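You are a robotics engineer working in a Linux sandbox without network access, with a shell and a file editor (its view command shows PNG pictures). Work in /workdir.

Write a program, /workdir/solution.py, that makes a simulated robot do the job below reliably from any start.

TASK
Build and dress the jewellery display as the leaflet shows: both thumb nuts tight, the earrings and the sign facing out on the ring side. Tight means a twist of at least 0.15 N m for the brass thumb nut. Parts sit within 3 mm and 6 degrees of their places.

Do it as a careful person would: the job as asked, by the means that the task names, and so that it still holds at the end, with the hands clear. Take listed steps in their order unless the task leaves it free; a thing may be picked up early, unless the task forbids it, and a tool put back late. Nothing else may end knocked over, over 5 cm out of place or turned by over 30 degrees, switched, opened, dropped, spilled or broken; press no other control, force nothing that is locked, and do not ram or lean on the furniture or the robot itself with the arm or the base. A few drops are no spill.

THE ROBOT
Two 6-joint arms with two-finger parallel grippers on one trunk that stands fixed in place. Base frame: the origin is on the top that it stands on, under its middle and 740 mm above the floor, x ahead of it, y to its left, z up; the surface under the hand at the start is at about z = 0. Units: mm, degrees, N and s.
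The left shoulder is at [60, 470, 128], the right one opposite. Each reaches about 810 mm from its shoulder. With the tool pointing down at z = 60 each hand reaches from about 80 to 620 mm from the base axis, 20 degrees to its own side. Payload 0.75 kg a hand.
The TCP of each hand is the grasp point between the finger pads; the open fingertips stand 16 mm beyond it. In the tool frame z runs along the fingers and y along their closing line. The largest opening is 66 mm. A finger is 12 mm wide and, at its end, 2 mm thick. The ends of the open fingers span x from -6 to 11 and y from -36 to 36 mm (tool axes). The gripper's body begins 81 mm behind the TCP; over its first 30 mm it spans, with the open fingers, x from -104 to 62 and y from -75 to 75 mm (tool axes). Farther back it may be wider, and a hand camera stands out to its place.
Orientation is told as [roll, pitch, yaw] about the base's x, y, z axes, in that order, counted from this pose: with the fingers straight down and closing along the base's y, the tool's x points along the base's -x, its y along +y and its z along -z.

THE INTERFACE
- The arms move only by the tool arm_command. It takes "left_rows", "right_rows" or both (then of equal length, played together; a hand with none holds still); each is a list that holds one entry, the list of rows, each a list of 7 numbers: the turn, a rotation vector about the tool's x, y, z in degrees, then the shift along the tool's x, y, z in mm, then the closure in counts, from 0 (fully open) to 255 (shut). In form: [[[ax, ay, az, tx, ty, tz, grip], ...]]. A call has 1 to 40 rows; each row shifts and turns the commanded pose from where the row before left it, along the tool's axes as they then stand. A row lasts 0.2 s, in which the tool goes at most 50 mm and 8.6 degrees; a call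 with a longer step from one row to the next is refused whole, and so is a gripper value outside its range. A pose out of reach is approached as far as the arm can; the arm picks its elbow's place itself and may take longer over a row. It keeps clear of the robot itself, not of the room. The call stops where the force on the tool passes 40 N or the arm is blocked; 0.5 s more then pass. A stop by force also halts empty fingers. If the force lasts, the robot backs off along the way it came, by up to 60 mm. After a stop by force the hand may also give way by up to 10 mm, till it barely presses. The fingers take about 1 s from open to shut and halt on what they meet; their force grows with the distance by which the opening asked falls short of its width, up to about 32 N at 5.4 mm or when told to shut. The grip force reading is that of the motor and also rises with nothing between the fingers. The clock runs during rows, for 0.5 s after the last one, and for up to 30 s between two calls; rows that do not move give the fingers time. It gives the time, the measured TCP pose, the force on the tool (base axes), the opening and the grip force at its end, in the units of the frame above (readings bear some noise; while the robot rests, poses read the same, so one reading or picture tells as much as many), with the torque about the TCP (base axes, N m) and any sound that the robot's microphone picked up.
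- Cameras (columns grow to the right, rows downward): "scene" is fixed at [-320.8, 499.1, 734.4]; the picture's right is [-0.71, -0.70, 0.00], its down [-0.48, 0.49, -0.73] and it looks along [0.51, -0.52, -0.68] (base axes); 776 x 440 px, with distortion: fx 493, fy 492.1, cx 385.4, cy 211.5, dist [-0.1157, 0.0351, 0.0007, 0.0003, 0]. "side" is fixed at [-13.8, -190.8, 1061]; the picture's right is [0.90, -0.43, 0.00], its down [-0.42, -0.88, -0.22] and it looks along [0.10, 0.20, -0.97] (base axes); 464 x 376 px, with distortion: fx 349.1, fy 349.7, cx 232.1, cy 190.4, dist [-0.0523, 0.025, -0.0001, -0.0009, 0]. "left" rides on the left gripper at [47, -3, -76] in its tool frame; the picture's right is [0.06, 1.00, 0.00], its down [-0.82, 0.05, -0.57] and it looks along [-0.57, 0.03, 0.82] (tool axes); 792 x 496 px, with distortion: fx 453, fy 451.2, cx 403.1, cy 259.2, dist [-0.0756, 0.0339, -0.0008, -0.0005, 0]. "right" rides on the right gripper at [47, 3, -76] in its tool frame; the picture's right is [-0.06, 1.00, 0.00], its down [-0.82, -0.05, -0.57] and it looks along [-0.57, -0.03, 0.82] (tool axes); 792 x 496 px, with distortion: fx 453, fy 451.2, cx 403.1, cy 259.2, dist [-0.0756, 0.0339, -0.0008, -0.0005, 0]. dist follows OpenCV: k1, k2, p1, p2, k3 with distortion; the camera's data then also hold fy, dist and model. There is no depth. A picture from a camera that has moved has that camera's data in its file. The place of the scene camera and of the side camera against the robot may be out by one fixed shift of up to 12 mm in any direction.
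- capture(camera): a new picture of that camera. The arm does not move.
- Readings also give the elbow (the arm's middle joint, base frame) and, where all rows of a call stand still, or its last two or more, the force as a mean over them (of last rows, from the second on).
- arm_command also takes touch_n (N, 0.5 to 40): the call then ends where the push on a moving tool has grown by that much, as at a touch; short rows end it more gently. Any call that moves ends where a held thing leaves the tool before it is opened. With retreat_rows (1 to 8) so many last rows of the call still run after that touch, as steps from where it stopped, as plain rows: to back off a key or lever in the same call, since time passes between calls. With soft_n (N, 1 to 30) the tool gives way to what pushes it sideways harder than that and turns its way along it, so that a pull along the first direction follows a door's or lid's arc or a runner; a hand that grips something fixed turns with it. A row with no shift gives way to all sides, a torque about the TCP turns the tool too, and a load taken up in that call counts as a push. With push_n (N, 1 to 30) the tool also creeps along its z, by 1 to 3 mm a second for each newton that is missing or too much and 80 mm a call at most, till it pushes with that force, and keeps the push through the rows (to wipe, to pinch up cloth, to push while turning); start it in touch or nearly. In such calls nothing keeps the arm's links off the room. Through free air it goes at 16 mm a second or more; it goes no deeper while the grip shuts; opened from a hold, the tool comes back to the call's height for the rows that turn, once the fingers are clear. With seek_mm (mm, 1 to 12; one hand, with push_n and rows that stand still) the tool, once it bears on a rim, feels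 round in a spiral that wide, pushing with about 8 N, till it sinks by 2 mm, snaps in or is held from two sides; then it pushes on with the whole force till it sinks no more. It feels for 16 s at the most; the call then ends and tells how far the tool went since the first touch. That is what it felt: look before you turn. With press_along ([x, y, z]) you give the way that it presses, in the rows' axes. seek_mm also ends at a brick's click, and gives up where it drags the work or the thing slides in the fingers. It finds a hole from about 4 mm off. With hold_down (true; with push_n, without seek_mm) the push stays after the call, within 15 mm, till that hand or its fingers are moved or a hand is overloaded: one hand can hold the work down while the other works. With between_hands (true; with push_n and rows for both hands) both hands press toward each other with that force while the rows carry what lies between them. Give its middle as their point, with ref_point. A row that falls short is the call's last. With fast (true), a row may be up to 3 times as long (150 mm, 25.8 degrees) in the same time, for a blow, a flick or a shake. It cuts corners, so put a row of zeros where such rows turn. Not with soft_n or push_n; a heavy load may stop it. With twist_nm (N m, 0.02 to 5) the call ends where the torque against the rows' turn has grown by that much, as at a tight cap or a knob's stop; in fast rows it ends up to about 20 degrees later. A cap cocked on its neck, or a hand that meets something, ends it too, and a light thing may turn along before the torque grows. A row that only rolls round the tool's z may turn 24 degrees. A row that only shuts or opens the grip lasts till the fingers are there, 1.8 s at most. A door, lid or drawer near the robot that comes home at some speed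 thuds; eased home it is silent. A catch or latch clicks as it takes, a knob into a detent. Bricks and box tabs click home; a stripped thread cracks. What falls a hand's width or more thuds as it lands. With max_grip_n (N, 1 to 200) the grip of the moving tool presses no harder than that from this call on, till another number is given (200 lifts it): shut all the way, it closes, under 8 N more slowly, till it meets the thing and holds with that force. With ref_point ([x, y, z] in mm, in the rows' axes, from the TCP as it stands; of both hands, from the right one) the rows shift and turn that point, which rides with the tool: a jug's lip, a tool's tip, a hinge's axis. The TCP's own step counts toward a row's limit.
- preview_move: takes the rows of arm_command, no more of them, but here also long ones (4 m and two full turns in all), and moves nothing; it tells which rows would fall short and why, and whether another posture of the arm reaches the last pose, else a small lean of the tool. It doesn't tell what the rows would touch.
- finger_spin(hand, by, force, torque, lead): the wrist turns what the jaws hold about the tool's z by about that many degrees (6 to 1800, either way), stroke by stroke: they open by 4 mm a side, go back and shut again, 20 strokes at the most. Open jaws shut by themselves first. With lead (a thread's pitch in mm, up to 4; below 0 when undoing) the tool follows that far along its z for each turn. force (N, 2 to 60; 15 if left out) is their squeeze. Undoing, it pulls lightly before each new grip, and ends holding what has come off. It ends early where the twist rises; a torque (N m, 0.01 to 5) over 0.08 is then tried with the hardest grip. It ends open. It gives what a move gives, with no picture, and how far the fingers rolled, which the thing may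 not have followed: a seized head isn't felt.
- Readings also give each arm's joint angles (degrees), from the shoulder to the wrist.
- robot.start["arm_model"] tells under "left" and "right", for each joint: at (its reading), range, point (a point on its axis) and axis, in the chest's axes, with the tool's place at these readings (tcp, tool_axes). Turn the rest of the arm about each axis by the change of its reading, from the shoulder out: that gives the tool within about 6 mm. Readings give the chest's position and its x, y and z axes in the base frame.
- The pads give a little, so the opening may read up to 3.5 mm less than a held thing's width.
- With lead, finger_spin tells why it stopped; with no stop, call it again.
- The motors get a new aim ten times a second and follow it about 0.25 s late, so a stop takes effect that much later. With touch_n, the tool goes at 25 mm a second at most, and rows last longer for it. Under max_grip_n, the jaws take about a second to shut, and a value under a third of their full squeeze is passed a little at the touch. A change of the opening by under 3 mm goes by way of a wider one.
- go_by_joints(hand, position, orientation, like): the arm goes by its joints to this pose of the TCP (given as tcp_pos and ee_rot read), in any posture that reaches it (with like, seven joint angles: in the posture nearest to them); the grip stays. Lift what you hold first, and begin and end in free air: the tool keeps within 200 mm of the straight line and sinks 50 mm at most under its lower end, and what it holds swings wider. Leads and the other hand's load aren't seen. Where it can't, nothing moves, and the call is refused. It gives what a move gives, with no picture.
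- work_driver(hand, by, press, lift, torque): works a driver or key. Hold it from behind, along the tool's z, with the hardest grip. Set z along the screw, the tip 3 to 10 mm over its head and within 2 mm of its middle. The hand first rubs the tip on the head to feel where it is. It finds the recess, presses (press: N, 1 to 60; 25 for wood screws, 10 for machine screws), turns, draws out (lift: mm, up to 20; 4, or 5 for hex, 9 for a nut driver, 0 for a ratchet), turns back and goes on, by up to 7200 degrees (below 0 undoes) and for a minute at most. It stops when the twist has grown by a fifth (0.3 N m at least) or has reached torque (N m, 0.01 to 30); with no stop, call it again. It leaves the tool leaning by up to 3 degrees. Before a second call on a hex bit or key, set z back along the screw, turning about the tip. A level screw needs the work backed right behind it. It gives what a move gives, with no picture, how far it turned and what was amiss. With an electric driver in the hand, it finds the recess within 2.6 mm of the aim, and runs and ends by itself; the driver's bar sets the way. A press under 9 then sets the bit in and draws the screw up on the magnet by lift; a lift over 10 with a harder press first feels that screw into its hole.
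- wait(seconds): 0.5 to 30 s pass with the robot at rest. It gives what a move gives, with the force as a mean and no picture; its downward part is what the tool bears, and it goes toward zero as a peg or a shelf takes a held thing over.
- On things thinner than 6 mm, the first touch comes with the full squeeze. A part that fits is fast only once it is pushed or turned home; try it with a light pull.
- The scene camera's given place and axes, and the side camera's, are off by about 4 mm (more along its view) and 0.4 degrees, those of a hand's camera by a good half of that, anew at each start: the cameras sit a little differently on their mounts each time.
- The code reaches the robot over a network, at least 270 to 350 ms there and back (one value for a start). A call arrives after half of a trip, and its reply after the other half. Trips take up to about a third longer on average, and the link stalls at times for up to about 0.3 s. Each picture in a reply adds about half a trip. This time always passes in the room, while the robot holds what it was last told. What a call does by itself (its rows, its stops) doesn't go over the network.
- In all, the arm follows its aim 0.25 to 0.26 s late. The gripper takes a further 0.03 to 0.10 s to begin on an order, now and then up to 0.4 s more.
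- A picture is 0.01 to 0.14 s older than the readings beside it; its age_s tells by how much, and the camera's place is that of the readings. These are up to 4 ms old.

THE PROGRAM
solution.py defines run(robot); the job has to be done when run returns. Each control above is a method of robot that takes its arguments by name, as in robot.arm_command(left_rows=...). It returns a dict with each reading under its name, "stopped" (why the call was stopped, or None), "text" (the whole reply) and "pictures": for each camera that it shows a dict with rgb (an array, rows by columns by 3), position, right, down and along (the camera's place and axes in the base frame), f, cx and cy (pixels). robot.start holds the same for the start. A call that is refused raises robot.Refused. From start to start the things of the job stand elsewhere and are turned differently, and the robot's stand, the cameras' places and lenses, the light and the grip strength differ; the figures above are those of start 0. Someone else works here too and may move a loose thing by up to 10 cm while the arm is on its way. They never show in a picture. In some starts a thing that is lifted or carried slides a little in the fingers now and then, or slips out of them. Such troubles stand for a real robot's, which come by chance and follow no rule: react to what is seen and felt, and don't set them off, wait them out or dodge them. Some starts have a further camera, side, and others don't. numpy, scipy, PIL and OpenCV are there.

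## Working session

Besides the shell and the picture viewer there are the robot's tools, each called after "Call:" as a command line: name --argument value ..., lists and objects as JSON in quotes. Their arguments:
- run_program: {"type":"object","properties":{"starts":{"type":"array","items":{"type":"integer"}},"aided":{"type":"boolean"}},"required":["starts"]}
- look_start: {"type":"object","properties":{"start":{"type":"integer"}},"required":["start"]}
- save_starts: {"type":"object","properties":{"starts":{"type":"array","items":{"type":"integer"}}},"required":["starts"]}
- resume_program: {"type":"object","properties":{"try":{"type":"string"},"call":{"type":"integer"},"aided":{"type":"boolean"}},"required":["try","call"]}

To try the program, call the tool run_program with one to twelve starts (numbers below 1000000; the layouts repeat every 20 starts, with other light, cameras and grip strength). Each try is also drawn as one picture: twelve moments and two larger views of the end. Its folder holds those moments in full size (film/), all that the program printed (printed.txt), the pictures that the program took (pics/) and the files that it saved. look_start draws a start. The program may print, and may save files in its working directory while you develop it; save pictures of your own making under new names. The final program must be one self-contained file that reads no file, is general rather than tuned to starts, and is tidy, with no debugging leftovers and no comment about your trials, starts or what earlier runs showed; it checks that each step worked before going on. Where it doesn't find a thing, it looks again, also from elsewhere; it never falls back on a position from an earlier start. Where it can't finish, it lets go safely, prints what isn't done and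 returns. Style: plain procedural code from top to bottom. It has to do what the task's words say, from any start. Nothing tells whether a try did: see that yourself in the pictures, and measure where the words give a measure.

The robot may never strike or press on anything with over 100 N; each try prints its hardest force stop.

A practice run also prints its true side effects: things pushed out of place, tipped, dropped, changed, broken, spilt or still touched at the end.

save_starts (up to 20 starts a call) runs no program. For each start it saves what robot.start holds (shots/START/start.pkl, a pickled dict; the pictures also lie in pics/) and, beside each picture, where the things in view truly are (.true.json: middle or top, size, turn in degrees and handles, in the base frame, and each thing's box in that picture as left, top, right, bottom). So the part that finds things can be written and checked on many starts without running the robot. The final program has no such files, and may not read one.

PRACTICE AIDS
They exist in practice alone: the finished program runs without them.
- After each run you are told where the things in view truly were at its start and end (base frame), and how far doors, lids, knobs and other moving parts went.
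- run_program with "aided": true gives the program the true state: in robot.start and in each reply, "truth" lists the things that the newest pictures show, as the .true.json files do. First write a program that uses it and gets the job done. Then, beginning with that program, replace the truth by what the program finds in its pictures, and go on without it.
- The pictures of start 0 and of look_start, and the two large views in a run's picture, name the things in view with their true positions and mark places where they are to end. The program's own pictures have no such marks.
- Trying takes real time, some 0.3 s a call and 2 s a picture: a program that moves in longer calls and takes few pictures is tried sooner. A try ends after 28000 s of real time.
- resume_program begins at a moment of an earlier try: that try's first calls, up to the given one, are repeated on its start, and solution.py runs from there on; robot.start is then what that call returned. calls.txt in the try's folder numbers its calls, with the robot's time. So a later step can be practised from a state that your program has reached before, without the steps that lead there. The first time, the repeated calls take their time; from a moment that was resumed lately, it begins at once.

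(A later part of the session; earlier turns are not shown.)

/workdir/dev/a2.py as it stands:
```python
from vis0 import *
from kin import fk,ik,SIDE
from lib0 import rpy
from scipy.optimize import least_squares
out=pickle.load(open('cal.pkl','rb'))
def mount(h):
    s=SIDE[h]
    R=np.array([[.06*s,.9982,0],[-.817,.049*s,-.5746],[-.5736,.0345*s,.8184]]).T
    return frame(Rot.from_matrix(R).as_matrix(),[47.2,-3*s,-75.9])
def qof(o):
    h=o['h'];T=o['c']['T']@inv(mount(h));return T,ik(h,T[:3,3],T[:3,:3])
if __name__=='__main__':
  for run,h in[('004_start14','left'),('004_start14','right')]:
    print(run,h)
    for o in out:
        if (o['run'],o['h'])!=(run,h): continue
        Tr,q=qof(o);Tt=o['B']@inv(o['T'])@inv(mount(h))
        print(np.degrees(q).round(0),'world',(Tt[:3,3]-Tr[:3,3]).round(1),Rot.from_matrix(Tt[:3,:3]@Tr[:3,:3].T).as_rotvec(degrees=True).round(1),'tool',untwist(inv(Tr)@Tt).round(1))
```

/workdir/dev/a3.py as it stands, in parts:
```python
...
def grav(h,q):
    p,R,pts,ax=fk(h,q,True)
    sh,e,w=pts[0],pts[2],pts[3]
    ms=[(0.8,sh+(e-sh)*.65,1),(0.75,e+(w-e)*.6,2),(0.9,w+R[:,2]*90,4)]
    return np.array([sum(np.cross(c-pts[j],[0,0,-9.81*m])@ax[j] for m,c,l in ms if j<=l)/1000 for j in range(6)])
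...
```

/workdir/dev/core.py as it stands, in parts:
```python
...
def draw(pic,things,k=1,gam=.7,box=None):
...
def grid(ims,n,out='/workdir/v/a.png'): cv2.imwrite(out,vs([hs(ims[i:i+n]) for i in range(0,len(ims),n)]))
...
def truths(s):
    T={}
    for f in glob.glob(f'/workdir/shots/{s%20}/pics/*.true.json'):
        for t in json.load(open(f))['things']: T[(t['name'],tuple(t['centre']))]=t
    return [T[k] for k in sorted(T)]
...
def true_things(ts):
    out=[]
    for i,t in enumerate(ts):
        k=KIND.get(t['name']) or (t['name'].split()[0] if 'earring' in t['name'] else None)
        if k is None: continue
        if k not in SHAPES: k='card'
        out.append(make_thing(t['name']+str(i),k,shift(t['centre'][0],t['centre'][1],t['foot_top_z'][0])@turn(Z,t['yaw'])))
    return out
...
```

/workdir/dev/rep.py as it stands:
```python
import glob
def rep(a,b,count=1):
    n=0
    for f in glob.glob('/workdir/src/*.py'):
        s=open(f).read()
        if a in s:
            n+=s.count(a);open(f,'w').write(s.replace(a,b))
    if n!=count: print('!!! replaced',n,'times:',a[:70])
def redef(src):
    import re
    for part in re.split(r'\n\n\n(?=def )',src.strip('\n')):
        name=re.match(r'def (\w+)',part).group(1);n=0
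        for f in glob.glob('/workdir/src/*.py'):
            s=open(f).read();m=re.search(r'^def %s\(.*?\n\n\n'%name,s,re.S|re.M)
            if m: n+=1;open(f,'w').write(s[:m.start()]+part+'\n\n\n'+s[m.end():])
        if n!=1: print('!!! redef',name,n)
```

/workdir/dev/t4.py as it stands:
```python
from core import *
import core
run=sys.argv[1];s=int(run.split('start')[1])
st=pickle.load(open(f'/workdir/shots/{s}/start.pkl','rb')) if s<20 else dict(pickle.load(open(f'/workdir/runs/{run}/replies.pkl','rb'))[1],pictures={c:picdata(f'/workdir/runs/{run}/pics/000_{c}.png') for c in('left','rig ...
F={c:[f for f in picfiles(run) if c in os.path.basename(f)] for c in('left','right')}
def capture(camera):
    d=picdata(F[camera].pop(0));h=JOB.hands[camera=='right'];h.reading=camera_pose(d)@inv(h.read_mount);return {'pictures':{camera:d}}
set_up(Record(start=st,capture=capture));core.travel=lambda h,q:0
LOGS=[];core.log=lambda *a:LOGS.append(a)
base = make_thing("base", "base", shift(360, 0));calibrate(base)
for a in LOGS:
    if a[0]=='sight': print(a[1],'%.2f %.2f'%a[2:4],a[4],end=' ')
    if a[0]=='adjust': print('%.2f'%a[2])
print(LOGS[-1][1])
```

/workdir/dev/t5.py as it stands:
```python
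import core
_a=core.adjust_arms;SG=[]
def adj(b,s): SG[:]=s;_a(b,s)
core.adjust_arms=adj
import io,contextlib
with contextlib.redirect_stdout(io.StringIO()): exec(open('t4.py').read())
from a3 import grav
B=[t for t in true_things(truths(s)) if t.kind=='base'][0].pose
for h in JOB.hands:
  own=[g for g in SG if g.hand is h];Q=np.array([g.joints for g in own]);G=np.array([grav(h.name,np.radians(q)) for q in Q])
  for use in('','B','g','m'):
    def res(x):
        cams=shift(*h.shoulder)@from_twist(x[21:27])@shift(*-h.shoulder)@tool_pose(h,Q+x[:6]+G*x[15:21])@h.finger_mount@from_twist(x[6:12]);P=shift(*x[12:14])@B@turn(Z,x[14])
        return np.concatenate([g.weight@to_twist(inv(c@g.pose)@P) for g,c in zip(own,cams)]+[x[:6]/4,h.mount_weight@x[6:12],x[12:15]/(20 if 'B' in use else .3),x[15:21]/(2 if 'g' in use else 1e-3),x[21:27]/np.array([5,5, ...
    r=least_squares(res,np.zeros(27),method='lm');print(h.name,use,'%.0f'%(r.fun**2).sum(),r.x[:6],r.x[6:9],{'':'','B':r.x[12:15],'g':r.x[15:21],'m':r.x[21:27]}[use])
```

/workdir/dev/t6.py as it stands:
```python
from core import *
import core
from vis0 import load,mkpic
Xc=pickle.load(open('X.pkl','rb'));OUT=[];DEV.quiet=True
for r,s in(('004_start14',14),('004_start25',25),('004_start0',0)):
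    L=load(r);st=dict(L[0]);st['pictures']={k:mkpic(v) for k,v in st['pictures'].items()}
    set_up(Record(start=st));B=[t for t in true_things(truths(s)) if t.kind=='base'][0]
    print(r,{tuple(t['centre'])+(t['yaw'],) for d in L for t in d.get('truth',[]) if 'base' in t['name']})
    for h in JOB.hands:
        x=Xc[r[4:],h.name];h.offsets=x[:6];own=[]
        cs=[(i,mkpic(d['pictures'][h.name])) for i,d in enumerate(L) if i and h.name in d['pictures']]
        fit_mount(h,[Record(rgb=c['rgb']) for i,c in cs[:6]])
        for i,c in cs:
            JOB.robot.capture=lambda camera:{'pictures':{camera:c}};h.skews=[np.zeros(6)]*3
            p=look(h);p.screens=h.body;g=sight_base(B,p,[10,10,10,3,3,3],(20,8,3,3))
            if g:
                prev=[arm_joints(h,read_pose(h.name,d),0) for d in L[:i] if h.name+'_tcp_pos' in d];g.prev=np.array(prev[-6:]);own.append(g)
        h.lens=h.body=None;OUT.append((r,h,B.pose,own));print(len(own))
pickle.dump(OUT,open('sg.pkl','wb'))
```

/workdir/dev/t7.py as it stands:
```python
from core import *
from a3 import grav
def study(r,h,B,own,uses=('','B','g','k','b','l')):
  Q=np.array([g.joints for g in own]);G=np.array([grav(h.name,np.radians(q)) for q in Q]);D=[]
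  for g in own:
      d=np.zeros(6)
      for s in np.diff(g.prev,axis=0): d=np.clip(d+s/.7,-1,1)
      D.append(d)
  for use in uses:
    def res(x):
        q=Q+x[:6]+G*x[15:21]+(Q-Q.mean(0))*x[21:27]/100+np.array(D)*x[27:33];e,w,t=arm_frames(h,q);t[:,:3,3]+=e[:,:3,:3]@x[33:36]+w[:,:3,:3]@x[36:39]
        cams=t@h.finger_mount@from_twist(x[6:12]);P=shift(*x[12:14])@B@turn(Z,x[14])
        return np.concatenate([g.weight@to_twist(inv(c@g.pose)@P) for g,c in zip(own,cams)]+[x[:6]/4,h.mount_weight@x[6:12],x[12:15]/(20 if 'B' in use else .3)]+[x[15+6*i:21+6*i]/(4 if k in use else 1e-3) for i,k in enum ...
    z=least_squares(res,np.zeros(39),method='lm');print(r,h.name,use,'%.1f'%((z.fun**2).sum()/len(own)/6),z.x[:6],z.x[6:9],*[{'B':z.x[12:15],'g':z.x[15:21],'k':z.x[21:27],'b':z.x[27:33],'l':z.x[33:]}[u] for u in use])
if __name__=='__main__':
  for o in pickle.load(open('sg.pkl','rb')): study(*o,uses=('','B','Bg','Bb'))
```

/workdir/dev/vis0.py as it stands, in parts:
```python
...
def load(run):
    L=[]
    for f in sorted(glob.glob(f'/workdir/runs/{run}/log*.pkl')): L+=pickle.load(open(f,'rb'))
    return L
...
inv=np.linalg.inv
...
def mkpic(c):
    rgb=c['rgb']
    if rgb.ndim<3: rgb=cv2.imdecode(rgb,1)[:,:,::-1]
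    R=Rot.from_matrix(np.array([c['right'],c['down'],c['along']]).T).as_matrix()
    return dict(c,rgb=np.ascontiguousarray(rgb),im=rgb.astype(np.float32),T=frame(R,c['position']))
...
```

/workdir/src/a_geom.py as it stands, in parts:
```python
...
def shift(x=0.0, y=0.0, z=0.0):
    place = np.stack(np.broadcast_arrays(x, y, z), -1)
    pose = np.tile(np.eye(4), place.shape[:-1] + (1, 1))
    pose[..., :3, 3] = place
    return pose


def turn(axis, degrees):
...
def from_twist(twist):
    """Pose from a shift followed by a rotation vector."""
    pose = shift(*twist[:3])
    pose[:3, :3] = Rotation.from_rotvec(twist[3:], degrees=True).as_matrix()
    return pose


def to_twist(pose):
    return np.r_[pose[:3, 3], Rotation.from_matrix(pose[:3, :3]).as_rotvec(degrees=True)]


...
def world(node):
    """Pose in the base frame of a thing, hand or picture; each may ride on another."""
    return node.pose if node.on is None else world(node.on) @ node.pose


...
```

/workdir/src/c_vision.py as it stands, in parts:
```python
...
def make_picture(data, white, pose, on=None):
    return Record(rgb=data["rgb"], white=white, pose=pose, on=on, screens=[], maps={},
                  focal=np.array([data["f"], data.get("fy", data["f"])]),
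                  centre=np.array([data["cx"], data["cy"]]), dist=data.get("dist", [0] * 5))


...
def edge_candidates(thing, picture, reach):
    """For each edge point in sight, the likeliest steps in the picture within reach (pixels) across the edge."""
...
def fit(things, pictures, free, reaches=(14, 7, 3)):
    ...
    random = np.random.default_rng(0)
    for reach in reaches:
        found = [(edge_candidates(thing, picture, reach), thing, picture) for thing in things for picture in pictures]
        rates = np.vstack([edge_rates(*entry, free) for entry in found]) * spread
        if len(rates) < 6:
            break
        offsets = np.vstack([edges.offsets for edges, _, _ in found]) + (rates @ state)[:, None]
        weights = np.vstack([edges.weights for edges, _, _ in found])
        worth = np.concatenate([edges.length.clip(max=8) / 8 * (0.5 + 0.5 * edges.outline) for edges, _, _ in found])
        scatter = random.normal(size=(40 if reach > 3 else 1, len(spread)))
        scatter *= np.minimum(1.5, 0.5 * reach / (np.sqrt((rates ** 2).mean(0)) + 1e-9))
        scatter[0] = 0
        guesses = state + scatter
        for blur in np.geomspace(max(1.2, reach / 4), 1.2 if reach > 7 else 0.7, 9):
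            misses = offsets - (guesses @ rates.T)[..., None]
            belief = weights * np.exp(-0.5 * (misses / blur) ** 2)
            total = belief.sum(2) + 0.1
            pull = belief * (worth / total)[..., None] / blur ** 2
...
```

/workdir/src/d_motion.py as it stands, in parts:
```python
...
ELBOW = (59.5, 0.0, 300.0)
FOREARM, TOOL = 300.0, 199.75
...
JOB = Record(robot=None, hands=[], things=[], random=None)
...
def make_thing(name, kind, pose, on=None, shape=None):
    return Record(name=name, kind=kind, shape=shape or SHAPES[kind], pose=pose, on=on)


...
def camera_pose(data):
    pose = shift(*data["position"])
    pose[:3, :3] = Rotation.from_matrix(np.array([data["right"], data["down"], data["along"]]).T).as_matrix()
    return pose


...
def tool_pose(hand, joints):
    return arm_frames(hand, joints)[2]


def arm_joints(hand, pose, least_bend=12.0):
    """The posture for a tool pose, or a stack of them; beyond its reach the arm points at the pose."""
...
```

```bash
cd /workdir/dev; sed -i 's/h.lens=h.body=None;//' t6.py; python t6.py | tr '\n' ' '; echo; python t7.py
```

```text
004_start14 {(294.0, 54.0, 13.0, -91.0)} 27 30 004_start25 {(380.0, 30.0, 13.0, -97.0)} 29 30 004_start0 {(301.0, 7.0, 13.0, -87.0)} 29 12 
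004_start14 left  5.4 [-0.31  0.78 -0.56  4.12  3.03  3.67] [-0.11  1.14 -0.72]
004_start14 left B 2.8 [-0.22  0.45 -0.08  4.07  3.06  3.34] [-0.17  0.69 -1.15] [-3.36  6.93  1.55]
004_start14 left Bg 2.7 [-0.21  0.77 -0.98  4.08  3.1   3.43] [-0.1   0.76 -1.1 ] [-2.96  6.21  1.46] [ 0.   -0.03  0.18 -0.   -0.2   0.  ]
004_start14 left Bb 2.7 [-0.21  0.5  -0.16  4.07  3.1   3.35] [-0.14  0.64 -1.14] [-3.27  6.75  1.54] [ 0.01 -0.03 -0.01  0.01 -0.02  0.03]
004_start14 right  0.7 [-1.47 -0.12  0.07  1.95  2.19  0.26] [ 0.15 -0.25 -0.2 ]
004_start14 right B 0.6 [-1.18 -0.16  0.15  1.95  2.2   0.28] [ 0.09 -0.31 -0.4 ] [-3.45 -0.48  0.01]
004_start14 right Bg 0.5 [-1.17 -0.08 -0.56  1.93  2.17  0.31] [ 0.12 -0.03 -0.64] [-3.17  0.06 -0.  ] [ 0.    0.    0.16 -0.21 -0.18  0.  ]
004_start14 right Bb 0.6 [-1.18 -0.15  0.14  1.94  2.2   0.29] [ 0.09 -0.28 -0.42] [-3.42 -0.44  0.01] [ 0.01  0.    0.    0.03 -0.    0.01]
004_start25 left  2.5 [ 0.46  0.19  0.12 -0.14  1.02  0.21] [-0.33  0.44 -0.53]
004_start25 left B 2.1 [ 0.37  0.08  0.29 -0.15  1.05  0.16] [-0.16  0.26 -0.76] [-2.66  1.97  0.2 ]
004_start25 left Bg 2.1 [ 0.37 -0.19 -0.05 -0.15  1.01  0.13] [-0.16  0.29 -0.8 ] [-2.86  2.27  0.22] [ 0.    0.03  0.12 -0.02 -0.13  0.  ]
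004_start25 left Bb 2.1 [ 0.36  0.04  0.36 -0.14  1.02  0.17] [-0.12  0.26 -0.75] [-2.74  2.13  0.19] [ 0.    0.   -0.02  0.   -0.01  0.01]
004_start25 right  1.9 [ 0.58 -0.07 -0.02 -0.31 -1.46 -1.29] [ 0.02 -0.21 -0.76]
004_start25 right B 1.7 [ 0.48 -0.05 -0.07 -0.32 -1.48 -1.31] [ 0.01 -0.19 -0.48] [2.03 0.96 0.4 ]
004_start25 right Bg 1.7 [ 0.47 -0.18 -0.17 -0.32 -1.48 -1.32] [ 0.   -0.29 -0.36] [1.91 0.79 0.4 ] [0.   0.01 0.04 0.1  0.03 0.  ]
004_start25 right Bb 1.7 [ 0.48 -0.04 -0.08 -0.32 -1.48 -1.31] [ 0.01 -0.2  -0.47] [2.04 1.   0.4 ] [-0.   -0.   -0.   -0.   -0.01 -0.01]
004_start0 left  1.6 [ 1.79 -0.46 -0.01 -4.2   1.01 -1.41] [ 0.34 -0.33  0.15]
004_start0 left B 1.5 [ 1.37 -0.43 -0.06 -4.2   0.99 -1.43] [ 0.27 -0.23  0.21] [-2.72 -2.95  0.07]
004_start0 left Bg 1.5 [ 1.37 -0.27  0.36 -4.21  0.94 -1.44] [ 0.26 -0.06 -0.01] [-2.63 -3.12  0.08] [ 0.   -0.02 -0.1  -0.12 -0.09  0.  ]
004_start0 left Bb 1.5 [ 1.38 -0.43 -0.01 -4.2   0.94 -1.42] [ 0.24 -0.13  0.05] [-2.72 -2.98  0.07] [-0.01 -0.    0.01 -0.    0.03 -0.01]
004_start0 right  0.3 [ 0.65  0.83 -0.94 -2.04  0.56 -1.01] [0.25 0.21 0.11]
004_start0 right B 0.3 [ 0.45  0.69 -0.79 -2.07  0.52 -1.07] [0.18 0.15 0.  ] [ 0.54 -1.65  0.11]
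004_start0 right Bg 0.2 [ 0.46  0.36 -2.15 -2.14  0.52 -1.13] [0.05 0.09 0.04] [ 0.43 -1.93  0.19] [ 0.    0.08  0.35 -0.11 -0.07  0.  ]
004_start0 right Bb 0.2 [ 0.45  0.66 -0.8  -2.09  0.53 -1.11] [0.16 0.13 0.07] [ 0.48 -1.74  0.15] [0.01 0.04 0.03 0.01 0.02 0.  ]
```

```bash
cd /workdir/dev; cat > t8.py <<'E'
from core import *
def study(r,h,B,own,uses):
  Q=np.array([g.joints for g in own])
  for use in uses:
    def res(x):
        q=(Q+x[:6]).T;E=[from_twist(x[15:21]) if use==k else np.eye(4) for k in range(6)]
        t=shift(*h.shoulder)@E[0]@turn(Z,q[0])@E[1]@turn(Y,q[1])@shift(*ELBOW)@E[2]@turn(Y,q[2])@shift(z=FOREARM)@E[3]@turn(Z,q[3])@E[4]@turn(Y,q[4])@E[5]@turn(Z,q[5])@shift(z=TOOL)
        cams=t@h.finger_mount@from_twist(x[6:12]);P=shift(*x[12:14])@B@turn(Z,x[14])
        return np.concatenate([g.weight@to_twist(inv(c@g.pose)@P) for g,c in zip(own,cams)]+[x[:6]/4,h.mount_weight@x[6:12]*(.05 if use==6 else 1),x[12:15]/.3,x[15:21]/[5,5,5,2,2,2]])
    z=least_squares(res,np.zeros(21),method='lm');print(r,h.name,use,'%.1f'%((z.fun**2).sum()/len(own)/6),z.x[:6],z.x[6:12] if use==6 else z.x[15:])
    if use==-1: print(np.sqrt((z.fun[:6*len(own)].reshape(-1,6)**2).mean(1)).round(1))
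if __name__=='__main__':
  st=pickle.load(open('/workdir/shots/0/start.pkl','rb'));m=st['arm_model']['left'];print(m['point'][2],m['axis'][2],m['range'][2])
  O=pickle.load(open('sg.pkl','rb'))
  for o in O[0],O[2],O[3]: study(*o,uses=range(-1,7))
E
python t8.py
```

```text
[60.0, 470.0, 0.0] [0.0, 0.0, 0.0] [0.0, 0.0]
004_start14 left -1 5.5 [-0.31  0.76 -0.54  4.12  3.03  3.67] [0. 0. 0. 0. 0. 0.]
[2.4 1.6 0.8 2.4 1.3 1.  1.1 2.8 2.3 4.4 0.7 1.4 2.  1.  1.4 1.9 1.8 1.3 1.5 2.3 1.5 1.1 2.1 1.3 1.3 2.5 0.7]
004_start14 left 0 2.7 [-1.12  0.01  0.07  4.03  2.91  3.4 ] [11.92 -2.24  1.68  0.44  0.15 -0.28]
004_start14 left 1 3.1 [-0.07  0.17  0.32  4.19  2.87  3.82] [ 7.07 -2.12  2.61 -0.07  0.04 -0.02]
004_start14 left 2 4.9 [-0.22  0.76 -0.33  4.19  2.97  3.6 ] [ 0.76 -1.79  2.23 -0.07 -0.08  0.12]
004_start14 left 3 4.1 [-0.07  0.49 -0.32  3.31  2.94  3.82] [-0.32 -1.9   3.73  0.07  0.18  0.83]
004_start14 left 4 4.0 [-0.18  0.48 -0.52  3.34  2.65  3.69] [ 1.21 -1.47  4.05  0.09  0.66  0.83]
004_start14 left 5 4.3 [-0.16 -0.17  0.36  4.24  2.55  2.93] [-7.18 -1.48  0.61  0.11  0.64  0.73]
004_start14 left 6 5.0 [-0.27  0.69 -0.39  4.09  2.86  3.52] [-0.27  2.35 -0.72  0.41 -0.09  0.21]
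004_start25 left -1 2.5 [ 0.46  0.19  0.12 -0.14  1.02  0.21] [0. 0. 0. 0. 0. 0.]
[0.9 2.5 0.8 0.9 1.3 2.9 1.6 1.1 0.6 1.  1.  1.1 0.8 0.7 0.7 1.5 2.2 2.5 1.  0.8 1.9 2.2 1.  1.  0.9 0.6 2.8 1.3 0.7]
004_start25 left 0 1.7 [ 0.06  0.37  0.37 -0.29  0.86 -0.08] [ 4.54  0.3   1.99  0.05 -0.35  0.02]
004_start25 left 1 1.9 [ 0.53  0.16  0.4  -0.25  0.87  0.18] [ 1.93 -1.56  2.77  0.16  0.04  0.13]
004_start25 left 2 2.1 [ 0.59  0.22  0.13 -0.14  1.02  0.29] [ 0.36 -2.2   1.67  0.01  0.03  0.11]
004_start25 left 3 2.2 [ 0.62  0.1   0.17 -0.08  0.98  0.3 ] [-0.06 -1.79  1.14 -0.08  0.1  -0.02]
004_start25 left 4 2.1 [ 0.61  0.09  0.08 -0.03  0.92  0.28] [ 0.85 -2.17  1.29 -0.1   0.23 -0.01]
004_start25 left 5 2.1 [ 0.62 -0.11  0.42 -0.17  0.85  0.14] [-2.41 -2.23  0.39 -0.13  0.21  0.03]
004_start25 left 6 2.4 [ 0.47  0.19  0.16 -0.16  0.95  0.21] [-0.56  0.88 -0.64  0.16  0.07  0.08]
004_start25 right -1 1.9 [ 0.58 -0.06 -0.02 -0.31 -1.46 -1.3 ] [0. 0. 0. 0. 0. 0.]
[1.5 0.7 0.8 0.7 3.2 0.5 1.  0.2 1.1 1.3 0.7 0.7 0.8 1.1 3.8 1.2 0.3 0.5 0.7 0.5 0.4 0.6 2.7 0.8 0.6 0.4 0.5 0.8 0.7 0.7]
004_start25 right 0 1.7 [ 0.17 -0.14 -0.07 -0.31 -1.45 -1.32] [-4.19  0.55 -0.27 -0.06  0.03  0.04]
004_start25 right 1 1.7 [ 0.52 -0.02 -0.17 -0.15 -1.38 -1.28] [-1.12 -1.51 -0.86 -0.17 -0.01  0.13]
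004_start25 right 2 1.8 [ 0.62 -0.05 -0.06 -0.28 -1.43 -1.32] [-0.08 -0.85 -0.41 -0.01 -0.01  0.03]
004_start25 right 3 1.8 [ 0.64 -0.05 -0.02 -0.25 -1.5  -1.29] [-0.01 -0.68 -0.74  0.03  0.01 -0.06]
004_start25 right 4 1.8 [ 0.58 -0.08  0.06 -0.26 -1.23 -1.27] [-0.41  0.1  -0.87  0.   -0.31 -0.07]
004_start25 right 5 1.8 [ 0.58  0.01 -0.07 -0.32 -1.19 -1.03] [ 0.55  0.12 -0.81  0.02 -0.3  -0.26]
004_start25 right 6 1.8 [ 0.58 -0.   -0.06 -0.33 -1.43 -1.21] [-0.19 -0.23 -1.18 -0.03  0.17  0.05]
```

```bash
cd /workdir/dev; cat > t8.py <<'E'
from core import *
def study(r,h,B,own,uses):
  Q=np.array([g.joints for g in own])
  for use in uses:
    def res(x):
        E=from_twist(x[15:21])
        if use[0]=='a': t=shift(*h.shoulder)@E@shift(*-h.shoulder)@tool_pose(h,Q+x[:6])
        else: t=tool_pose(h,arm_joints(h,E@tool_pose(h,Q),0)+x[:6])
        cams=t@h.finger_mount@from_twist(x[6:12]);P=shift(*x[12:14])@B@turn(Z,x[14])
        return np.concatenate([g.weight@to_twist(inv(c@shift(*g.pose[:3,3]*norm(g.pose[:3,3])/9e4*x[21])@g.pose)@P) for g,c in zip(own,cams)]+[x[:6]/4,h.mount_weight@x[6:12],x[12:15]/.3,x[15:21]/([10,10,10]+[2 if 'r' in use else 1e-3]*3),x[21:]/(2 if 's' in use else 1e-3)])
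    z=least_squares(res,np.zeros(22),method='lm');print(r,h.name,use,'%.2f'%((z.fun**2).sum()/len(own)/6),z.x[:6],z.x[6:9],z.x[15:])
if __name__=='__main__':
  O=pickle.load(open('sg.pkl','rb'))
  for o in O[:5]: study(*o,uses=('a','b','ar','as'))
E
python t8.py
```

```text
004_start14 left a 2.74 [-1.69  0.54  0.02  4.06  2.91  3.3 ] [-0.15  0.47 -0.8 ] [13.86 -0.96  1.67  0.   -0.   -0.   -0.  ]
004_start14 left b 2.50 [-1.73  0.49 -0.    4.17  2.85  3.35] [-0.25  0.25 -0.44] [14.17 -0.55  1.68  0.    0.   -0.    0.  ]
004_start14 left ar 2.68 [-1.29  0.02  0.07  4.03  2.91  3.39] [-0.11  0.32 -0.6 ] [13.51 -1.43  1.69  0.44  0.14 -0.32  0.  ]
004_start14 left as 2.74 [-1.69  0.54  0.02  4.06  2.91  3.3 ] [-0.15  0.46 -0.79] [13.87 -0.96  1.66  0.   -0.   -0.   -0.02]
004_start14 right a 0.58 [-1.19 -0.11  0.16  1.95  2.16  0.3 ] [ 0.07 -0.4  -0.26] [ 3.32  0.36  0.66 -0.   -0.   -0.   -0.  ]
004_start14 right b 0.58 [-1.25 -0.12  0.18  1.95  2.17  0.29] [ 0.08 -0.41 -0.21] [ 2.84  0.65  0.7  -0.   -0.    0.   -0.  ]
004_start14 right ar 0.37 [-0.81  0.11  0.2   2.03  2.12  0.49] [ 0.06 -0.22 -0.36] [ 4.61 -0.4  -0.02  0.15 -0.37 -0.2  -0.  ]
004_start14 right as 0.58 [-1.19 -0.12  0.16  1.95  2.17  0.3 ] [ 0.07 -0.42 -0.18] [ 3.36  0.46  0.54 -0.   -0.   -0.   -0.18]
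004_start25 left a 1.96 [ 0.12  0.28  0.38 -0.16  0.84  0.08] [-0.11 -0.1  -0.24] [ 4.25 -0.22  2.85  0.   -0.    0.   -0.  ]
004_start25 left b 1.98 [ 0.21  0.28  0.38 -0.15  0.85  0.09] [-0.1  -0.13 -0.2 ] [ 3.5  -0.72  2.84  0.   -0.   -0.   -0.  ]
004_start25 left ar 1.71 [-0.02  0.37  0.37 -0.29  0.85 -0.08] [-0.03 -0.02 -0.16] [ 5.3   0.83  2.01  0.05 -0.35 -0.   -0.  ]
004_start25 left as 1.96 [ 0.12  0.28  0.38 -0.16  0.84  0.08] [-0.11 -0.1  -0.22] [ 4.26 -0.25  2.81  0.   -0.    0.   -0.06]
004_start25 right a 1.67 [ 0.12 -0.06 -0.08 -0.32 -1.47 -1.32] [ 0.02 -0.16 -0.51] [-5.1   1.06 -0.24 -0.   -0.    0.   -0.  ]
004_start25 right b 1.66 [ 0.13 -0.06 -0.08 -0.33 -1.46 -1.32] [ 0.03 -0.18 -0.48] [-4.95  0.96 -0.23 -0.   -0.   -0.   -0.  ]
004_start25 right ar 1.67 [ 0.09 -0.14 -0.08 -0.31 -1.45 -1.32] [-0.01 -0.19 -0.49] [-5.09  1.12 -0.27 -0.06  0.03  0.02 -0.  ]
004_start25 right as 1.67 [ 0.12 -0.06 -0.08 -0.32 -1.46 -1.32] [ 0.02 -0.17 -0.47] [-5.08  1.1  -0.31 -0.   -0.    0.   -0.1 ]
004_start0 left a 1.47 [ 1.36 -0.51 -0.13 -4.2   1.13 -1.4 ] [ 0.25  0.   -0.09] [ 2.94  2.79 -1.48 -0.    0.    0.   -0.  ]
004_start0 left b 1.42 [ 1.01 -0.5  -0.06 -4.19  1.11 -1.43] [ 0.22 -0.03 -0.07] [ 5.88  4.19 -1.   -0.    0.   -0.   -0.  ]
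004_start0 left ar 1.07 [ 1.14  0.01 -0.17 -4.02  1.09 -1.33] [ 0.1  -0.01 -0.31] [ 2.21  2.57 -0.6  -0.54  0.23  0.28 -0.  ]
004_start0 left as 1.47 [ 1.36 -0.51 -0.13 -4.2   1.13 -1.4 ] [ 0.25 -0.   -0.06] [ 2.95  2.78 -1.52 -0.    0.    0.   -0.05]
```

```bash
cd /workdir/dev; cat > t8.py <<'E'
from core import *
def study(r,h,B,own,uses):
  Q=np.array([g.joints for g in own]);dq=np.radians(Q-Q.mean(0))
  for use in uses:
    def res(x,raw=False):
        t=shift(*x[27:30])@tool_pose(h,Q+x[:6]+np.sin(dq)*x[15:21]+(1-np.cos(dq))*x[21:27])
        cams=t@h.finger_mount@from_twist(x[6:12]);P=shift(*x[12:14])@B@turn(Z,x[14])
        if raw: return [to_twist(inv(c@g.pose)@P) for g,c in zip(own,cams)]
        return np.concatenate([g.weight@to_twist(inv(c@g.pose)@P) for g,c in zip(own,cams)]+[x[:6]/4,h.mount_weight@x[6:12],x[12:15]/.3,x[15:21]/(2 if 'k' in use else 1e-3),x[21:27]/(2 if 'c' in use else 1e-3),x[27:]/(10 if 't' in use else 1e-3)])
    z=least_squares(res,np.zeros(30),method='lm');print(r,h.name,use,'%.2f'%((z.fun**2).sum()/len(own)/6),z.x[:6],z.x[6:9],z.x[15:])
    if 'v' in use:
        for q,e,w in zip(Q,res(z.x,True),z.fun[:6*len(own)].reshape(-1,6)): print(q.round(),e,w.round(1))
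if __name__=='__main__':
  O=pickle.load(open('sg.pkl','rb'))
  for o in O[:5]: study(*o,uses=('k','kc','kct'))
E
python t8.py
```

```text
004_start14 left k 3.60 [-0.31  1.48 -1.47  4.11  3.32  3.55] [-0.07  1.27 -0.93] [ 0.12 -0.69  0.05  0.75 -0.11 -0.01 -0.    0.   -0.   -0.   -0.    0.    0.   -0.    0.  ]
004_start14 left kc 3.51 [-0.32  1.48 -1.49  4.13  3.35  3.49] [-0.05  1.25 -0.92] [ 0.16 -0.71  0.06  0.81 -0.09 -0.01  0.36  1.68 -0.63 -0.95  0.21  0.07  0.   -0.    0.  ]
004_start14 left kct 2.43 [-1.59  0.92 -0.33  4.07  2.89  3.39] [ 0.03  0.33 -0.36] [ 0.1  -0.41 -0.04  0.15 -0.04  0.04  0.64  0.81  0.06 -0.44 -0.25  0.07 12.21  0.12  3.11]
004_start14 right k 0.57 [-1.45  0.07 -0.15  1.92  2.23  0.31] [ 0.17  0.02 -0.52] [ 0.07  0.02  0.12  0.26  0.02  0.02  0.    0.    0.    0.   -0.    0.    0.    0.    0.  ]
004_start14 right kc 0.54 [-1.45  0.08 -0.16  1.93  2.25  0.29] [ 0.16  0.04 -0.49] [ 0.11  0.02  0.13  0.3   0.06  0.02  0.26  0.15  0.05 -0.11 -0.4   0.01  0.    0.    0.  ]
004_start14 right kct 0.49 [-1.17  0.05 -0.03  1.94  2.19  0.32] [ 0.11 -0.19 -0.36] [ 0.09  0.03  0.11  0.22  0.06  0.03  0.17  0.13  0.07 -0.05 -0.38  0.01  3.01 -0.3   0.74]
004_start25 left k 2.28 [ 0.45  0.48 -0.29 -0.14  1.19  0.16] [-0.3   0.54 -0.69] [ 0.1  -0.01  0.12  0.37 -0.07  0.01 -0.    0.    0.   -0.   -0.   -0.    0.   -0.    0.  ]
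004_start25 left kc 2.23 [ 0.45  0.48 -0.31 -0.12  1.21  0.17] [-0.3   0.51 -0.66] [ 0.12 -0.05  0.09  0.36 -0.12  0.02 -0.46  0.09  0.3  -0.75 -0.59 -0.03  0.   -0.    0.  ]
004_start25 left kct 1.90 [ 0.1   0.42  0.25 -0.15  0.83  0.07] [-0.14 -0.05 -0.36] [-0.04 -0.03  0.03  0.07 -0.01  0.04 -0.03 -0.07  0.36 -0.62 -0.42 -0.04  3.99  0.3   3.22]
004_start25 right k 1.72 [ 0.56 -0.26  0.2  -0.32 -1.49 -1.32] [-0.01 -0.44 -0.4 ] [ 0.04 -0.03 -0.17 -0.15 -0.13  0.03 -0.   -0.   -0.   -0.   -0.   -0.   -0.   -0.   -0.  ]
004_start25 right kc 1.66 [ 0.56 -0.23  0.11 -0.31 -1.37 -1.34] [ 0.02 -0.57 -0.27] [ 0.07  0.04 -0.09 -0.16 -0.11  0.04 -0.43 -0.1   0.01 -0.14 -0.32 -0.01 -0.   -0.   -0.  ]
004_start25 right kct 1.56 [ 0.04 -0.16 -0.07 -0.32 -1.34 -1.38] [ 0.04 -0.34 -0.31] [ 0.08  0.01 -0.07 -0.06 -0.11  0.03 -0.2  -0.08  0.02 -0.21 -0.42 -0.   -5.36  1.83 -0.63]
004_start0 left k 1.55 [ 1.79 -0.58  0.22 -4.2   0.88 -1.37] [ 0.33 -0.21 -0.01] [-0.12  0.08  0.03 -0.15  0.15 -0.01  0.    0.    0.    0.   -0.    0.   -0.    0.   -0.  ]
004_start0 left kc 1.48 [ 1.78 -0.6   0.25 -4.21  0.87 -1.37] [ 0.37 -0.15 -0.07] [-0.13  0.06  0.02 -0.14  0.17 -0.02  0.91  0.38  0.03  0.21 -0.17  0.1  -0.    0.   -0.  ]
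004_start0 left kct 1.40 [ 1.36 -0.55 -0.02 -4.2   1.05 -1.42] [ 0.29  0.12 -0.23] [-0.04  0.06  0.08  0.03  0.14 -0.03  0.77  0.56 -0.15  0.    0.    0.09  2.91  2.67 -1.32]
```

```bash
cd /workdir/dev; python - <<'E'
from t8 import *
O=pickle.load(open('sg.pkl','rb'));study(*O[0],uses=('tv',))
E
```

```text
004_start14 left tv 2.74 [-1.69  0.54  0.02  4.06  2.91  3.3 ] [-0.15  0.47 -0.8 ] [ 0.   -0.    0.   -0.    0.    0.    0.    0.    0.    0.    0.    0.   13.86 -0.96  1.67]
[-62.  27.  60.   1. 105. -16.] [ 0.31 -0.2   1.15 -1.04  0.43  0.23] [ 1.1 -0.7  2.7 -0.4  2.7  2. ]
[-56.  27.  58.   1. 105.  44.] [-0.54  0.07  0.08  0.43 -0.4   0.11] [-1.9  0.2 -0.1  1.3 -3.3  0.5]
[-67.  16.  79.   5.  81. -52.] [ 0.16  0.18 -0.08  0.29 -0.12 -0.06] [ 0.6  0.7 -0.2  1.6 -0.7 -0.8]
[-64.  13.  68.  -1.  98. -68.] [-0.31  0.31 -0.53 -0.95 -0.83 -0.24] [-1.1  1.  -1.2 -4.1 -4.1 -0. ]
[-65.  30.  48.  10. 107.  53.] [ 0.29 -0.41 -0.12 -0.27  0.28  0.01] [ 1.  -1.4  0.   0.1  1.4  0.7]
[-50.   4.  95.  -5.  74.  56.] [-0.01  0.1  -0.62  0.03 -0.06 -0.02] [-0.   0.4 -2.   0.6 -0.4 -0.4]
[-47.  10.  93. -10.  77.  44.] [ 0.33  0.05 -0.42  0.13  0.03 -0.04] [ 1.2  0.2 -1.3  1.   0.3 -0.6]
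[-37.   9.  82. -12.  95.  59.] [-0.99  1.3   1.36  0.12  0.58 -0.24] [-3.2  4.   1.4 -1.   2.9 -1.8]
[-58.   1.  89.  -3.  88. -17.] [ 0.2  -0.55  0.95 -2.02  0.14 -0.02] [ 0.7 -1.7  1.3 -3.7  1.9 -0.5]
[-55.   5.  98.  -6.  72. -45.] [ 0.29 -0.74  2.54 -2.03 -0.11  0.15] [ 1.1 -2.7  6.8 -6.2  0.7  3.5]
[-71.   6.  87.   9.  79. -31.] [ 0.17  0.03 -0.    0.31  0.13  0.04] [ 0.6  0.   0.1  1.4  0.7 -0.4]
[ -74.   33.   45.   12.  108. -100.] [-0.56 -0.53  0.44  0.1  -0.34 -0.09] [-1.9 -1.8  0.9  0.2 -0.7  1.3]
[-77.  -1.  95.  19.  83. -12.] [-0.22 -0.29 -0.72  0.17  0.17  0.02] [-0.7 -0.8 -2.6  0.6  1.9 -0.4]
[-69.   4.  88.   8.  84. -68.] [-0.03 -0.4  -0.04  0.19  0.03 -0.05] [-0.1 -1.3 -0.6  1.2  0.1 -1.2]
[-73.  14.  79.   9.  85. -91.] [-0.63 -0.05  0.34  0.23 -0.27 -0.17] [-2.3 -0.2  1.3  1.2 -1.6 -0.5]
[-67.  -5.  99.   2.  78. -54.] [ 0.24 -0.64 -0.61  0.27 -0.18 -0.11] [ 0.9 -2.3 -2.4  1.9 -0.3 -0.9]
[-65.  30.  60.   9. 107. -22.] [0.21 0.13 0.05 0.31 0.08 0.12] [0.7 0.5 0.2 1.1 0.5 1.5]
[-57.  22.  73.   0.  92.  34.] [-0.56  0.    0.19  0.25 -0.2   0.02] [-2.  -0.   0.4  0.9 -2.2 -0.1]
[-52.  -2. 104.  -3.  66.  52.] [-0.03 -0.16 -0.5   0.18  0.02 -0.1 ] [-0.1 -0.6 -1.6  0.9  0.3 -1.5]
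[-50.  29.  58.  -9. 100.  75.] [ 0.44  0.05 -0.09 -0.35  0.01 -0.03] [ 1.5  0.2 -0.3 -1.6 -0.  -0.1]
[-69.  22.  75.  11.  90. -25.] [ 0.09  0.01  0.58 -0.38  0.19  0.14] [ 0.3  0.   1.7 -0.5  1.6  1. ]
[-64.   8.  80.  12.  89.  50.] [-0.1  -0.23 -0.37 -0.29  0.12 -0.08] [-0.4 -0.8 -1.1 -0.4  1.3 -1. ]
[-46.  -5.  94. -16.  85. -56.] [ 0.29  0.4  -0.64 -0.14 -0.03  0.06] [ 1.   1.2 -1.1 -1.6  0.7  0.8]
[-70.   5.  99.  12.  62. -53.] [-0.    0.23 -0.2   0.34 -0.19 -0.15] [-0.   0.8 -0.6  2.  -1.  -1.7]
[-47.   7.  82. -14.  89. -84.] [-0.98  0.63 -4.03 -1.92  1.75  0.43] [-2.   0.4 -0.4 -0.9 -0.6 -0.4]
[-60.   9.  86.   1.  85. -43.] [ 0.27 -0.5   1.   -0.86  0.78  0.24] [ 1.  -1.8  2.5 -1.6  3.9  2.1]
[-55.   7.  98.  -0.  68.  42.] [ 0.07  0.07 -0.24  0.19 -0.   -0.08] [ 0.3  0.3 -0.8  0.8 -0.  -1.4]
```

```bash
cd /workdir/dev; cat > t9.py <<'E'
from core import *
from vis0 import load,mkpic
O=pickle.load(open('sg.pkl','rb'));r,h,B,own=O[0];L=load(r);ims=[]
cs=[mkpic(d['pictures'][h.name]) for i,d in enumerate(L) if i and h.name in d['pictures']]
for k in(9,3):
    g=own[k];c=min(cs,key=lambda c:norm(arm_joints(h,camera_pose(c)@inv(h.read_mount),0)-g.joints))
    p=make_picture(c,h.white,h.mount,h);p.screens=h.body;b=make_thing('b','base',world(p)@g.pose);im=draw(p,[]);e=edge_candidates(b,p,3)
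    for px,n,o,w in zip(e.pixels,e.normals,e.offsets[:,0],e.weights[:,0]):
        if w>.2: cv2.line(im,tuple(px.round().astype(int)),tuple((px+n*o*15).round().astype(int)),(0,255,0) if o>0 else (0,0,255))
    ims.append(im)
grid(ims,2)
E
python t9.py
```

```text
(no output)
```

View /workdir/v/a.png

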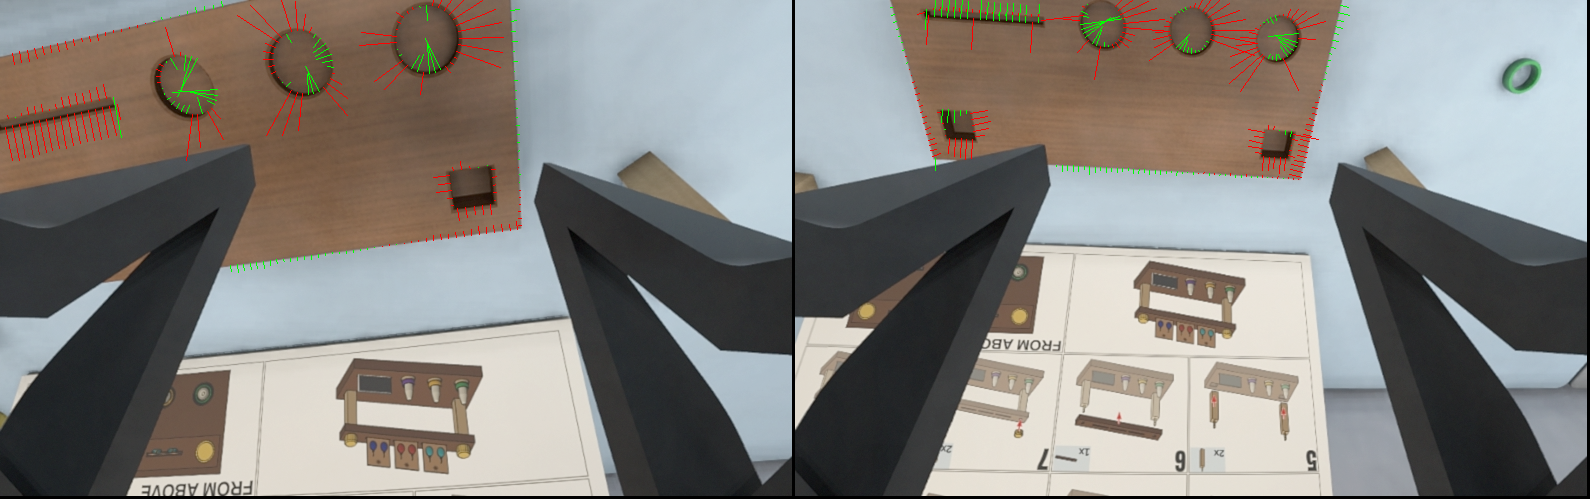

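```bash
cd /workdir/dev; python - <<'E'
from rep import *
rep("""        worth = np.concatenate([edges.length.clip(max=8) / 8 * (0.5 + 0.5 * edges.outline) for edges, _, _ in found])
""","""        worth = np.concatenate([edges.length.clip(max=8) / 8 * np.where(edges.outline, 1, 0.5 if reach > 3 else 0.03)
                                for edges, _, _ in found])
""")
E
python t6.py >/dev/null; python - <<'E'
from t8 import *
for o in pickle.load(open('sg.pkl','rb'))[:5]: study(*o,uses=('','t','kct'))
E
```

```text
004_start14 left  3.32 [-0.32  0.66 -0.47  4.14  2.94  3.76] [-0.08  0.89 -0.3 ] [-0. -0.  0.  0. -0. -0.  0. -0. -0. -0. -0. -0.  0. -0.  0.]
004_start14 left t 0.89 [-1.7   0.42  0.02  4.07  2.93  3.33] [-0.06  0.36 -0.63] [ 0.   -0.    0.   -0.   -0.   -0.    0.    0.    0.    0.    0.   -0.   13.85 -0.88  0.91]
004_start14 left kct 0.64 [-1.57  0.89 -0.42  4.07  2.91  3.49] [ 0.07  0.18 -0.11] [-0.06 -0.39  0.    0.03 -0.04 -0.02  0.92 -0.1   0.49 -0.62 -0.59 -0.02 11.81  0.55  2.63]
004_start14 right  0.41 [-1.5  -0.16  0.11  1.99  2.15  0.27] [ 0.19 -0.13  0.02] [-0. -0.  0.  0. -0.  0.  0.  0.  0.  0. -0.  0.  0.  0.  0.]
004_start14 right t 0.27 [-1.15 -0.14  0.19  2.    2.12  0.33] [ 0.09 -0.24 -0.07] [-0.    0.    0.    0.   -0.    0.    0.    0.    0.    0.   -0.    0.    3.88  0.02  0.68]
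004_start14 right kct 0.22 [-1.15  0.03  0.03  1.99  2.12  0.33] [ 0.15 -0.1  -0.21] [-0.01  0.02  0.09  0.12  0.04  0.03  0.02  0.1   0.11  0.   -0.38  0.01  3.48 -0.59  1.09]
004_start25 left  0.72 [ 0.51  0.1   0.18 -0.18  0.95  0.35] [-0.47  0.19 -0.15] [-0. -0.  0.  0. -0. -0. -0.  0.  0. -0.  0. -0.  0. -0.  0.]
004_start25 left t 0.36 [ 0.21  0.19  0.35 -0.2   0.88  0.21] [-0.26 -0.12 -0.15] [-0.    0.    0.    0.   -0.    0.   -0.    0.    0.   -0.    0.   -0.    3.87 -0.35  2.04]
004_start25 left kct 0.33 [ 0.21  0.2   0.26 -0.19  0.95  0.22] [-0.31 -0.12 -0.18] [ 0.07  0.   -0.    0.08 -0.07  0.02 -0.53 -0.03  0.24 -0.44 -0.18 -0.03  3.82 -0.28  1.63]
004_start25 right  0.62 [ 0.55 -0.13  0.06 -0.28 -1.5  -1.17] [-0.   -0.13 -0.28] [-0.  0. -0. -0.  0.  0. -0. -0. -0. -0. -0. -0. -0. -0. -0.]
004_start25 right t 0.42 [ 0.24 -0.16 -0.01 -0.29 -1.49 -1.2 ] [ 0.02 -0.08  0.  ] [-0.    0.   -0.   -0.   -0.    0.    0.   -0.   -0.   -0.   -0.   -0.   -3.92  0.09 -0.55]
004_start25 right kct 0.35 [ 0.19 -0.17 -0.   -0.27 -1.47 -1.24] [ 0.07 -0.06 -0.04] [-0.07 -0.   -0.04 -0.07 -0.04  0.01 -0.22 -0.19  0.02  0.01 -0.3  -0.02 -4.16  0.4  -0.6 ]
004_start0 left  1.24 [ 1.8  -0.44 -0.08 -4.23  1.05 -1.44] [ 0.26 -0.35  0.28] [-0.  0. -0. -0.  0.  0.  0.  0.  0.  0. -0.  0. -0.  0. -0.]
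004_start0 left t 1.05 [ 1.34 -0.52 -0.2  -4.22  1.15 -1.41] [ 0.11 -0.03  0.09] [-0.   -0.    0.    0.   -0.   -0.    0.    0.    0.    0.   -0.    0.    3.11  3.24 -1.72]
004_start0 left kct 0.94 [ 1.3  -0.05 -0.62 -4.22  1.11 -1.46] [ 0.17  0.14 -0.04] [-0.19 -0.06  0.2   0.14  0.14 -0.04  1.13  0.43 -0.05 -0.3  -0.34  0.05  2.33  5.17 -0.17]
```

```bash
cd /workdir/dev; cat > t8.py <<'E'
from core import *
from a3 import grav
def study(r,h,B,own,uses):
  Q=np.array([g.joints for g in own]);G=np.array([grav(h.name,np.radians(q)) for q in Q])
  for use in uses:
    def res(x):
        t=shift(*x[15:18])@tool_pose(h,arm_joints(h,shift(*x[18:21])@tool_pose(h,Q)@from_twist(x[21:27]),0)+x[:6]+G*x[27:33])
        cams=t@h.finger_mount@from_twist(x[6:12]);P=shift(*x[12:14])@B@turn(Z,x[14])
        return np.concatenate([g.weight@to_twist(inv(c@g.pose)@P) for g,c in zip(own,cams)]+[x[:6]/4,h.mount_weight@x[6:12],x[12:15]/.3]+[x[15+3*i:18+3*i]/(10 if k in use else 1e-3) for i,k in enumerate('abcdgg')])
    z=least_squares(res,np.zeros(33),method='lm');print(r,h.name,use,'%.2f'%((z.fun**2).sum()/len(own)/6),z.x[:6],z.x[6:9],z.x[15:][np.abs(z.x[15:])>1e-3], (tool_pose(h,Q+z.x[:6])-tool_pose(h,Q))[:,:3,3].mean(0) if use=='a' else '')
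if __name__=='__main__':
  O=pickle.load(open('sg.pkl','rb'))
  for o in O[0],O[4]: study(*o,uses=('a','b','ab','c','d','acd','ag','bg'))
E
python t8.py; sed -n '1,6p' t5.py > t5b.py; cat >> t5b.py <<'E'
from t8 import study
B=[t for t in true_things(truths(s)) if t.kind=='base'][0].pose
for h in JOB.hands: study(run,h,B,[g for g in SG if g.hand is h],sys.argv[2].split(','))
E
python t5b.py 009_start11 ,a,b,ag
```

```text
004_start14 left a 0.88 [-1.7   0.43  0.02  4.07  2.93  3.34] [-0.06  0.36 -0.62] [13.84 -0.88  0.92] [-3.44  8.73 -2.15]
004_start14 left b 0.64 [-1.73  0.38  0.01  4.17  2.87  3.37] [-0.15  0.13 -0.27] [14.12 -0.54  1.  ] 
004_start14 left ab 0.63 [-1.79  0.35  0.04  4.18  2.85  3.39] [-0.16  0.12 -0.22] [-0.2   2.3  -0.19 14.81 -2.56  1.21] 
004_start14 left c 3.23 [-0.32  0.69 -0.45  4.15  2.89  3.82] [-0.22  0.26 -0.25] [-0.74  0.2  -0.74 -0.  ] 
004_start14 left d 3.15 [-0.32  0.62 -0.44  4.15  2.9   0.52] [-0.21  0.85 -0.03] [ 0.16  0.25  3.26 -0.  ] 
004_start14 left acd 0.74 [-1.67  0.4  -0.01  4.08  2.99  0.47] [-0.02  0.01  0.01] [13.76 -1.14 -0.16  0.06 -0.18 -1.47  0.17  0.08  2.92] 
004_start14 left ag 0.69 [-1.59  1.39 -0.55  4.06  2.92  3.45] [ 0.03  0.13 -0.07] [11.99  0.8   2.73 -0.07  0.02 -0.13  0.12] 
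004_start14 left bg 0.57 [-1.68  0.98 -0.03  4.16  2.87  3.45] [-0.08  0.07 -0.04] [13.08  0.52  1.89 -0.05 -0.07 -0.08  0.09] 
004_start0 left a 1.05 [ 1.34 -0.52 -0.2  -4.22  1.15 -1.41] [ 0.11 -0.03  0.09] [ 3.11  3.24 -1.72] [-4.56  1.95  5.25]
004_start0 left b 1.03 [ 1.11 -0.51 -0.11 -4.21  1.12 -1.45] [ 0.1  -0.07  0.12] [ 5.05  4.   -1.11] 
004_start0 left ab 0.99 [ 1.25 -0.52 -0.13 -4.22  1.14 -1.48] [ 0.03 -0.03  0.09] [ 0.82 -3.67 -6.84  3.26  7.2   5.55] 
004_start0 left c 1.17 [ 1.8  -0.5  -0.05 -4.23  1.05 -1.45] [ 0.25  0.17 -0.01] [ 0.37 -0.06  0.95] 
004_start0 left d 1.09 [ 1.78 -0.42 -0.08 -4.21  1.08 -0.2 ] [ 0.25 -0.38  0.16] [ 0.32 -0.07 -1.28] 
004_start0 left acd 0.91 [ 1.25 -0.5  -0.13 -4.2   1.11 -0.21] [0.04 0.29 0.05] [ 3.78  3.39 -0.82  0.46  0.03  0.68  0.29 -0.03 -1.27] 
004_start0 left ag 1.03 [ 1.31 -0.22 -0.39 -4.22  1.11 -1.43] [ 0.1   0.12 -0.06] [ 2.88  4.05 -1.39 -0.02  0.01 -0.22 -0.04] 
004_start0 left bg 1.02 [ 1.06 -0.32  0.08 -4.21  1.08 -1.47] [ 0.09 -0.    0.01] [ 5.27  4.52 -0.83 -0.02 -0.06 -0.13  0.01] 
009_start11 left  19.95 [ 0.31 -0.62  0.44 -3.93 -3.11 -0.94] [-1.07  1.04 -1.29] [0.] 
009_start11 left a 1.74 [ 1.17  0.2  -0.73 -3.83 -3.13 -0.88] [-0.22 -0.08  0.72] [-15.01   5.91   0.87] [ 7.12 -7.6   4.18]
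009_start11 left b 1.73 [ 0.92  0.07 -0.73 -3.72 -3.09 -0.85] [-0.15 -0.02  1.02] [-12.81   7.07   0.18] 
009_start11 left ag 1.38 [ 1.14  0.66 -0.91 -3.86 -3.08 -0.9 ] [-0.24  0.17  0.49] [-15.46   7.06   0.71  -0.03  -0.03  -0.35  -0.22] 
009_start11 right  1.94 [ 1.08  0.21  0.09 -3.55 -0.48 -4.62] [ 0.08 -0.17  0.44] [] 
009_start11 right a 0.87 [ 0.84  0.13  0.19 -3.54 -0.41 -4.61] [ 0.14  0.05 -0.08] [-0.18  3.75 -0.34] [ 1.26  0.38 -0.53]
009_start11 right b 0.64 [ 0.81  0.1   0.27 -3.55 -0.43 -4.59] [ 0.13  0.11 -0.11] [-0.22  4.22 -0.18] 
009_start11 right ag 0.73 [ 0.83  0.52 -0.13 -3.52 -0.41 -4.62] [0.12 0.07 0.04] [-0.72  3.01  0.13 -0.03  0.03 -0.07 -0.06] 
```

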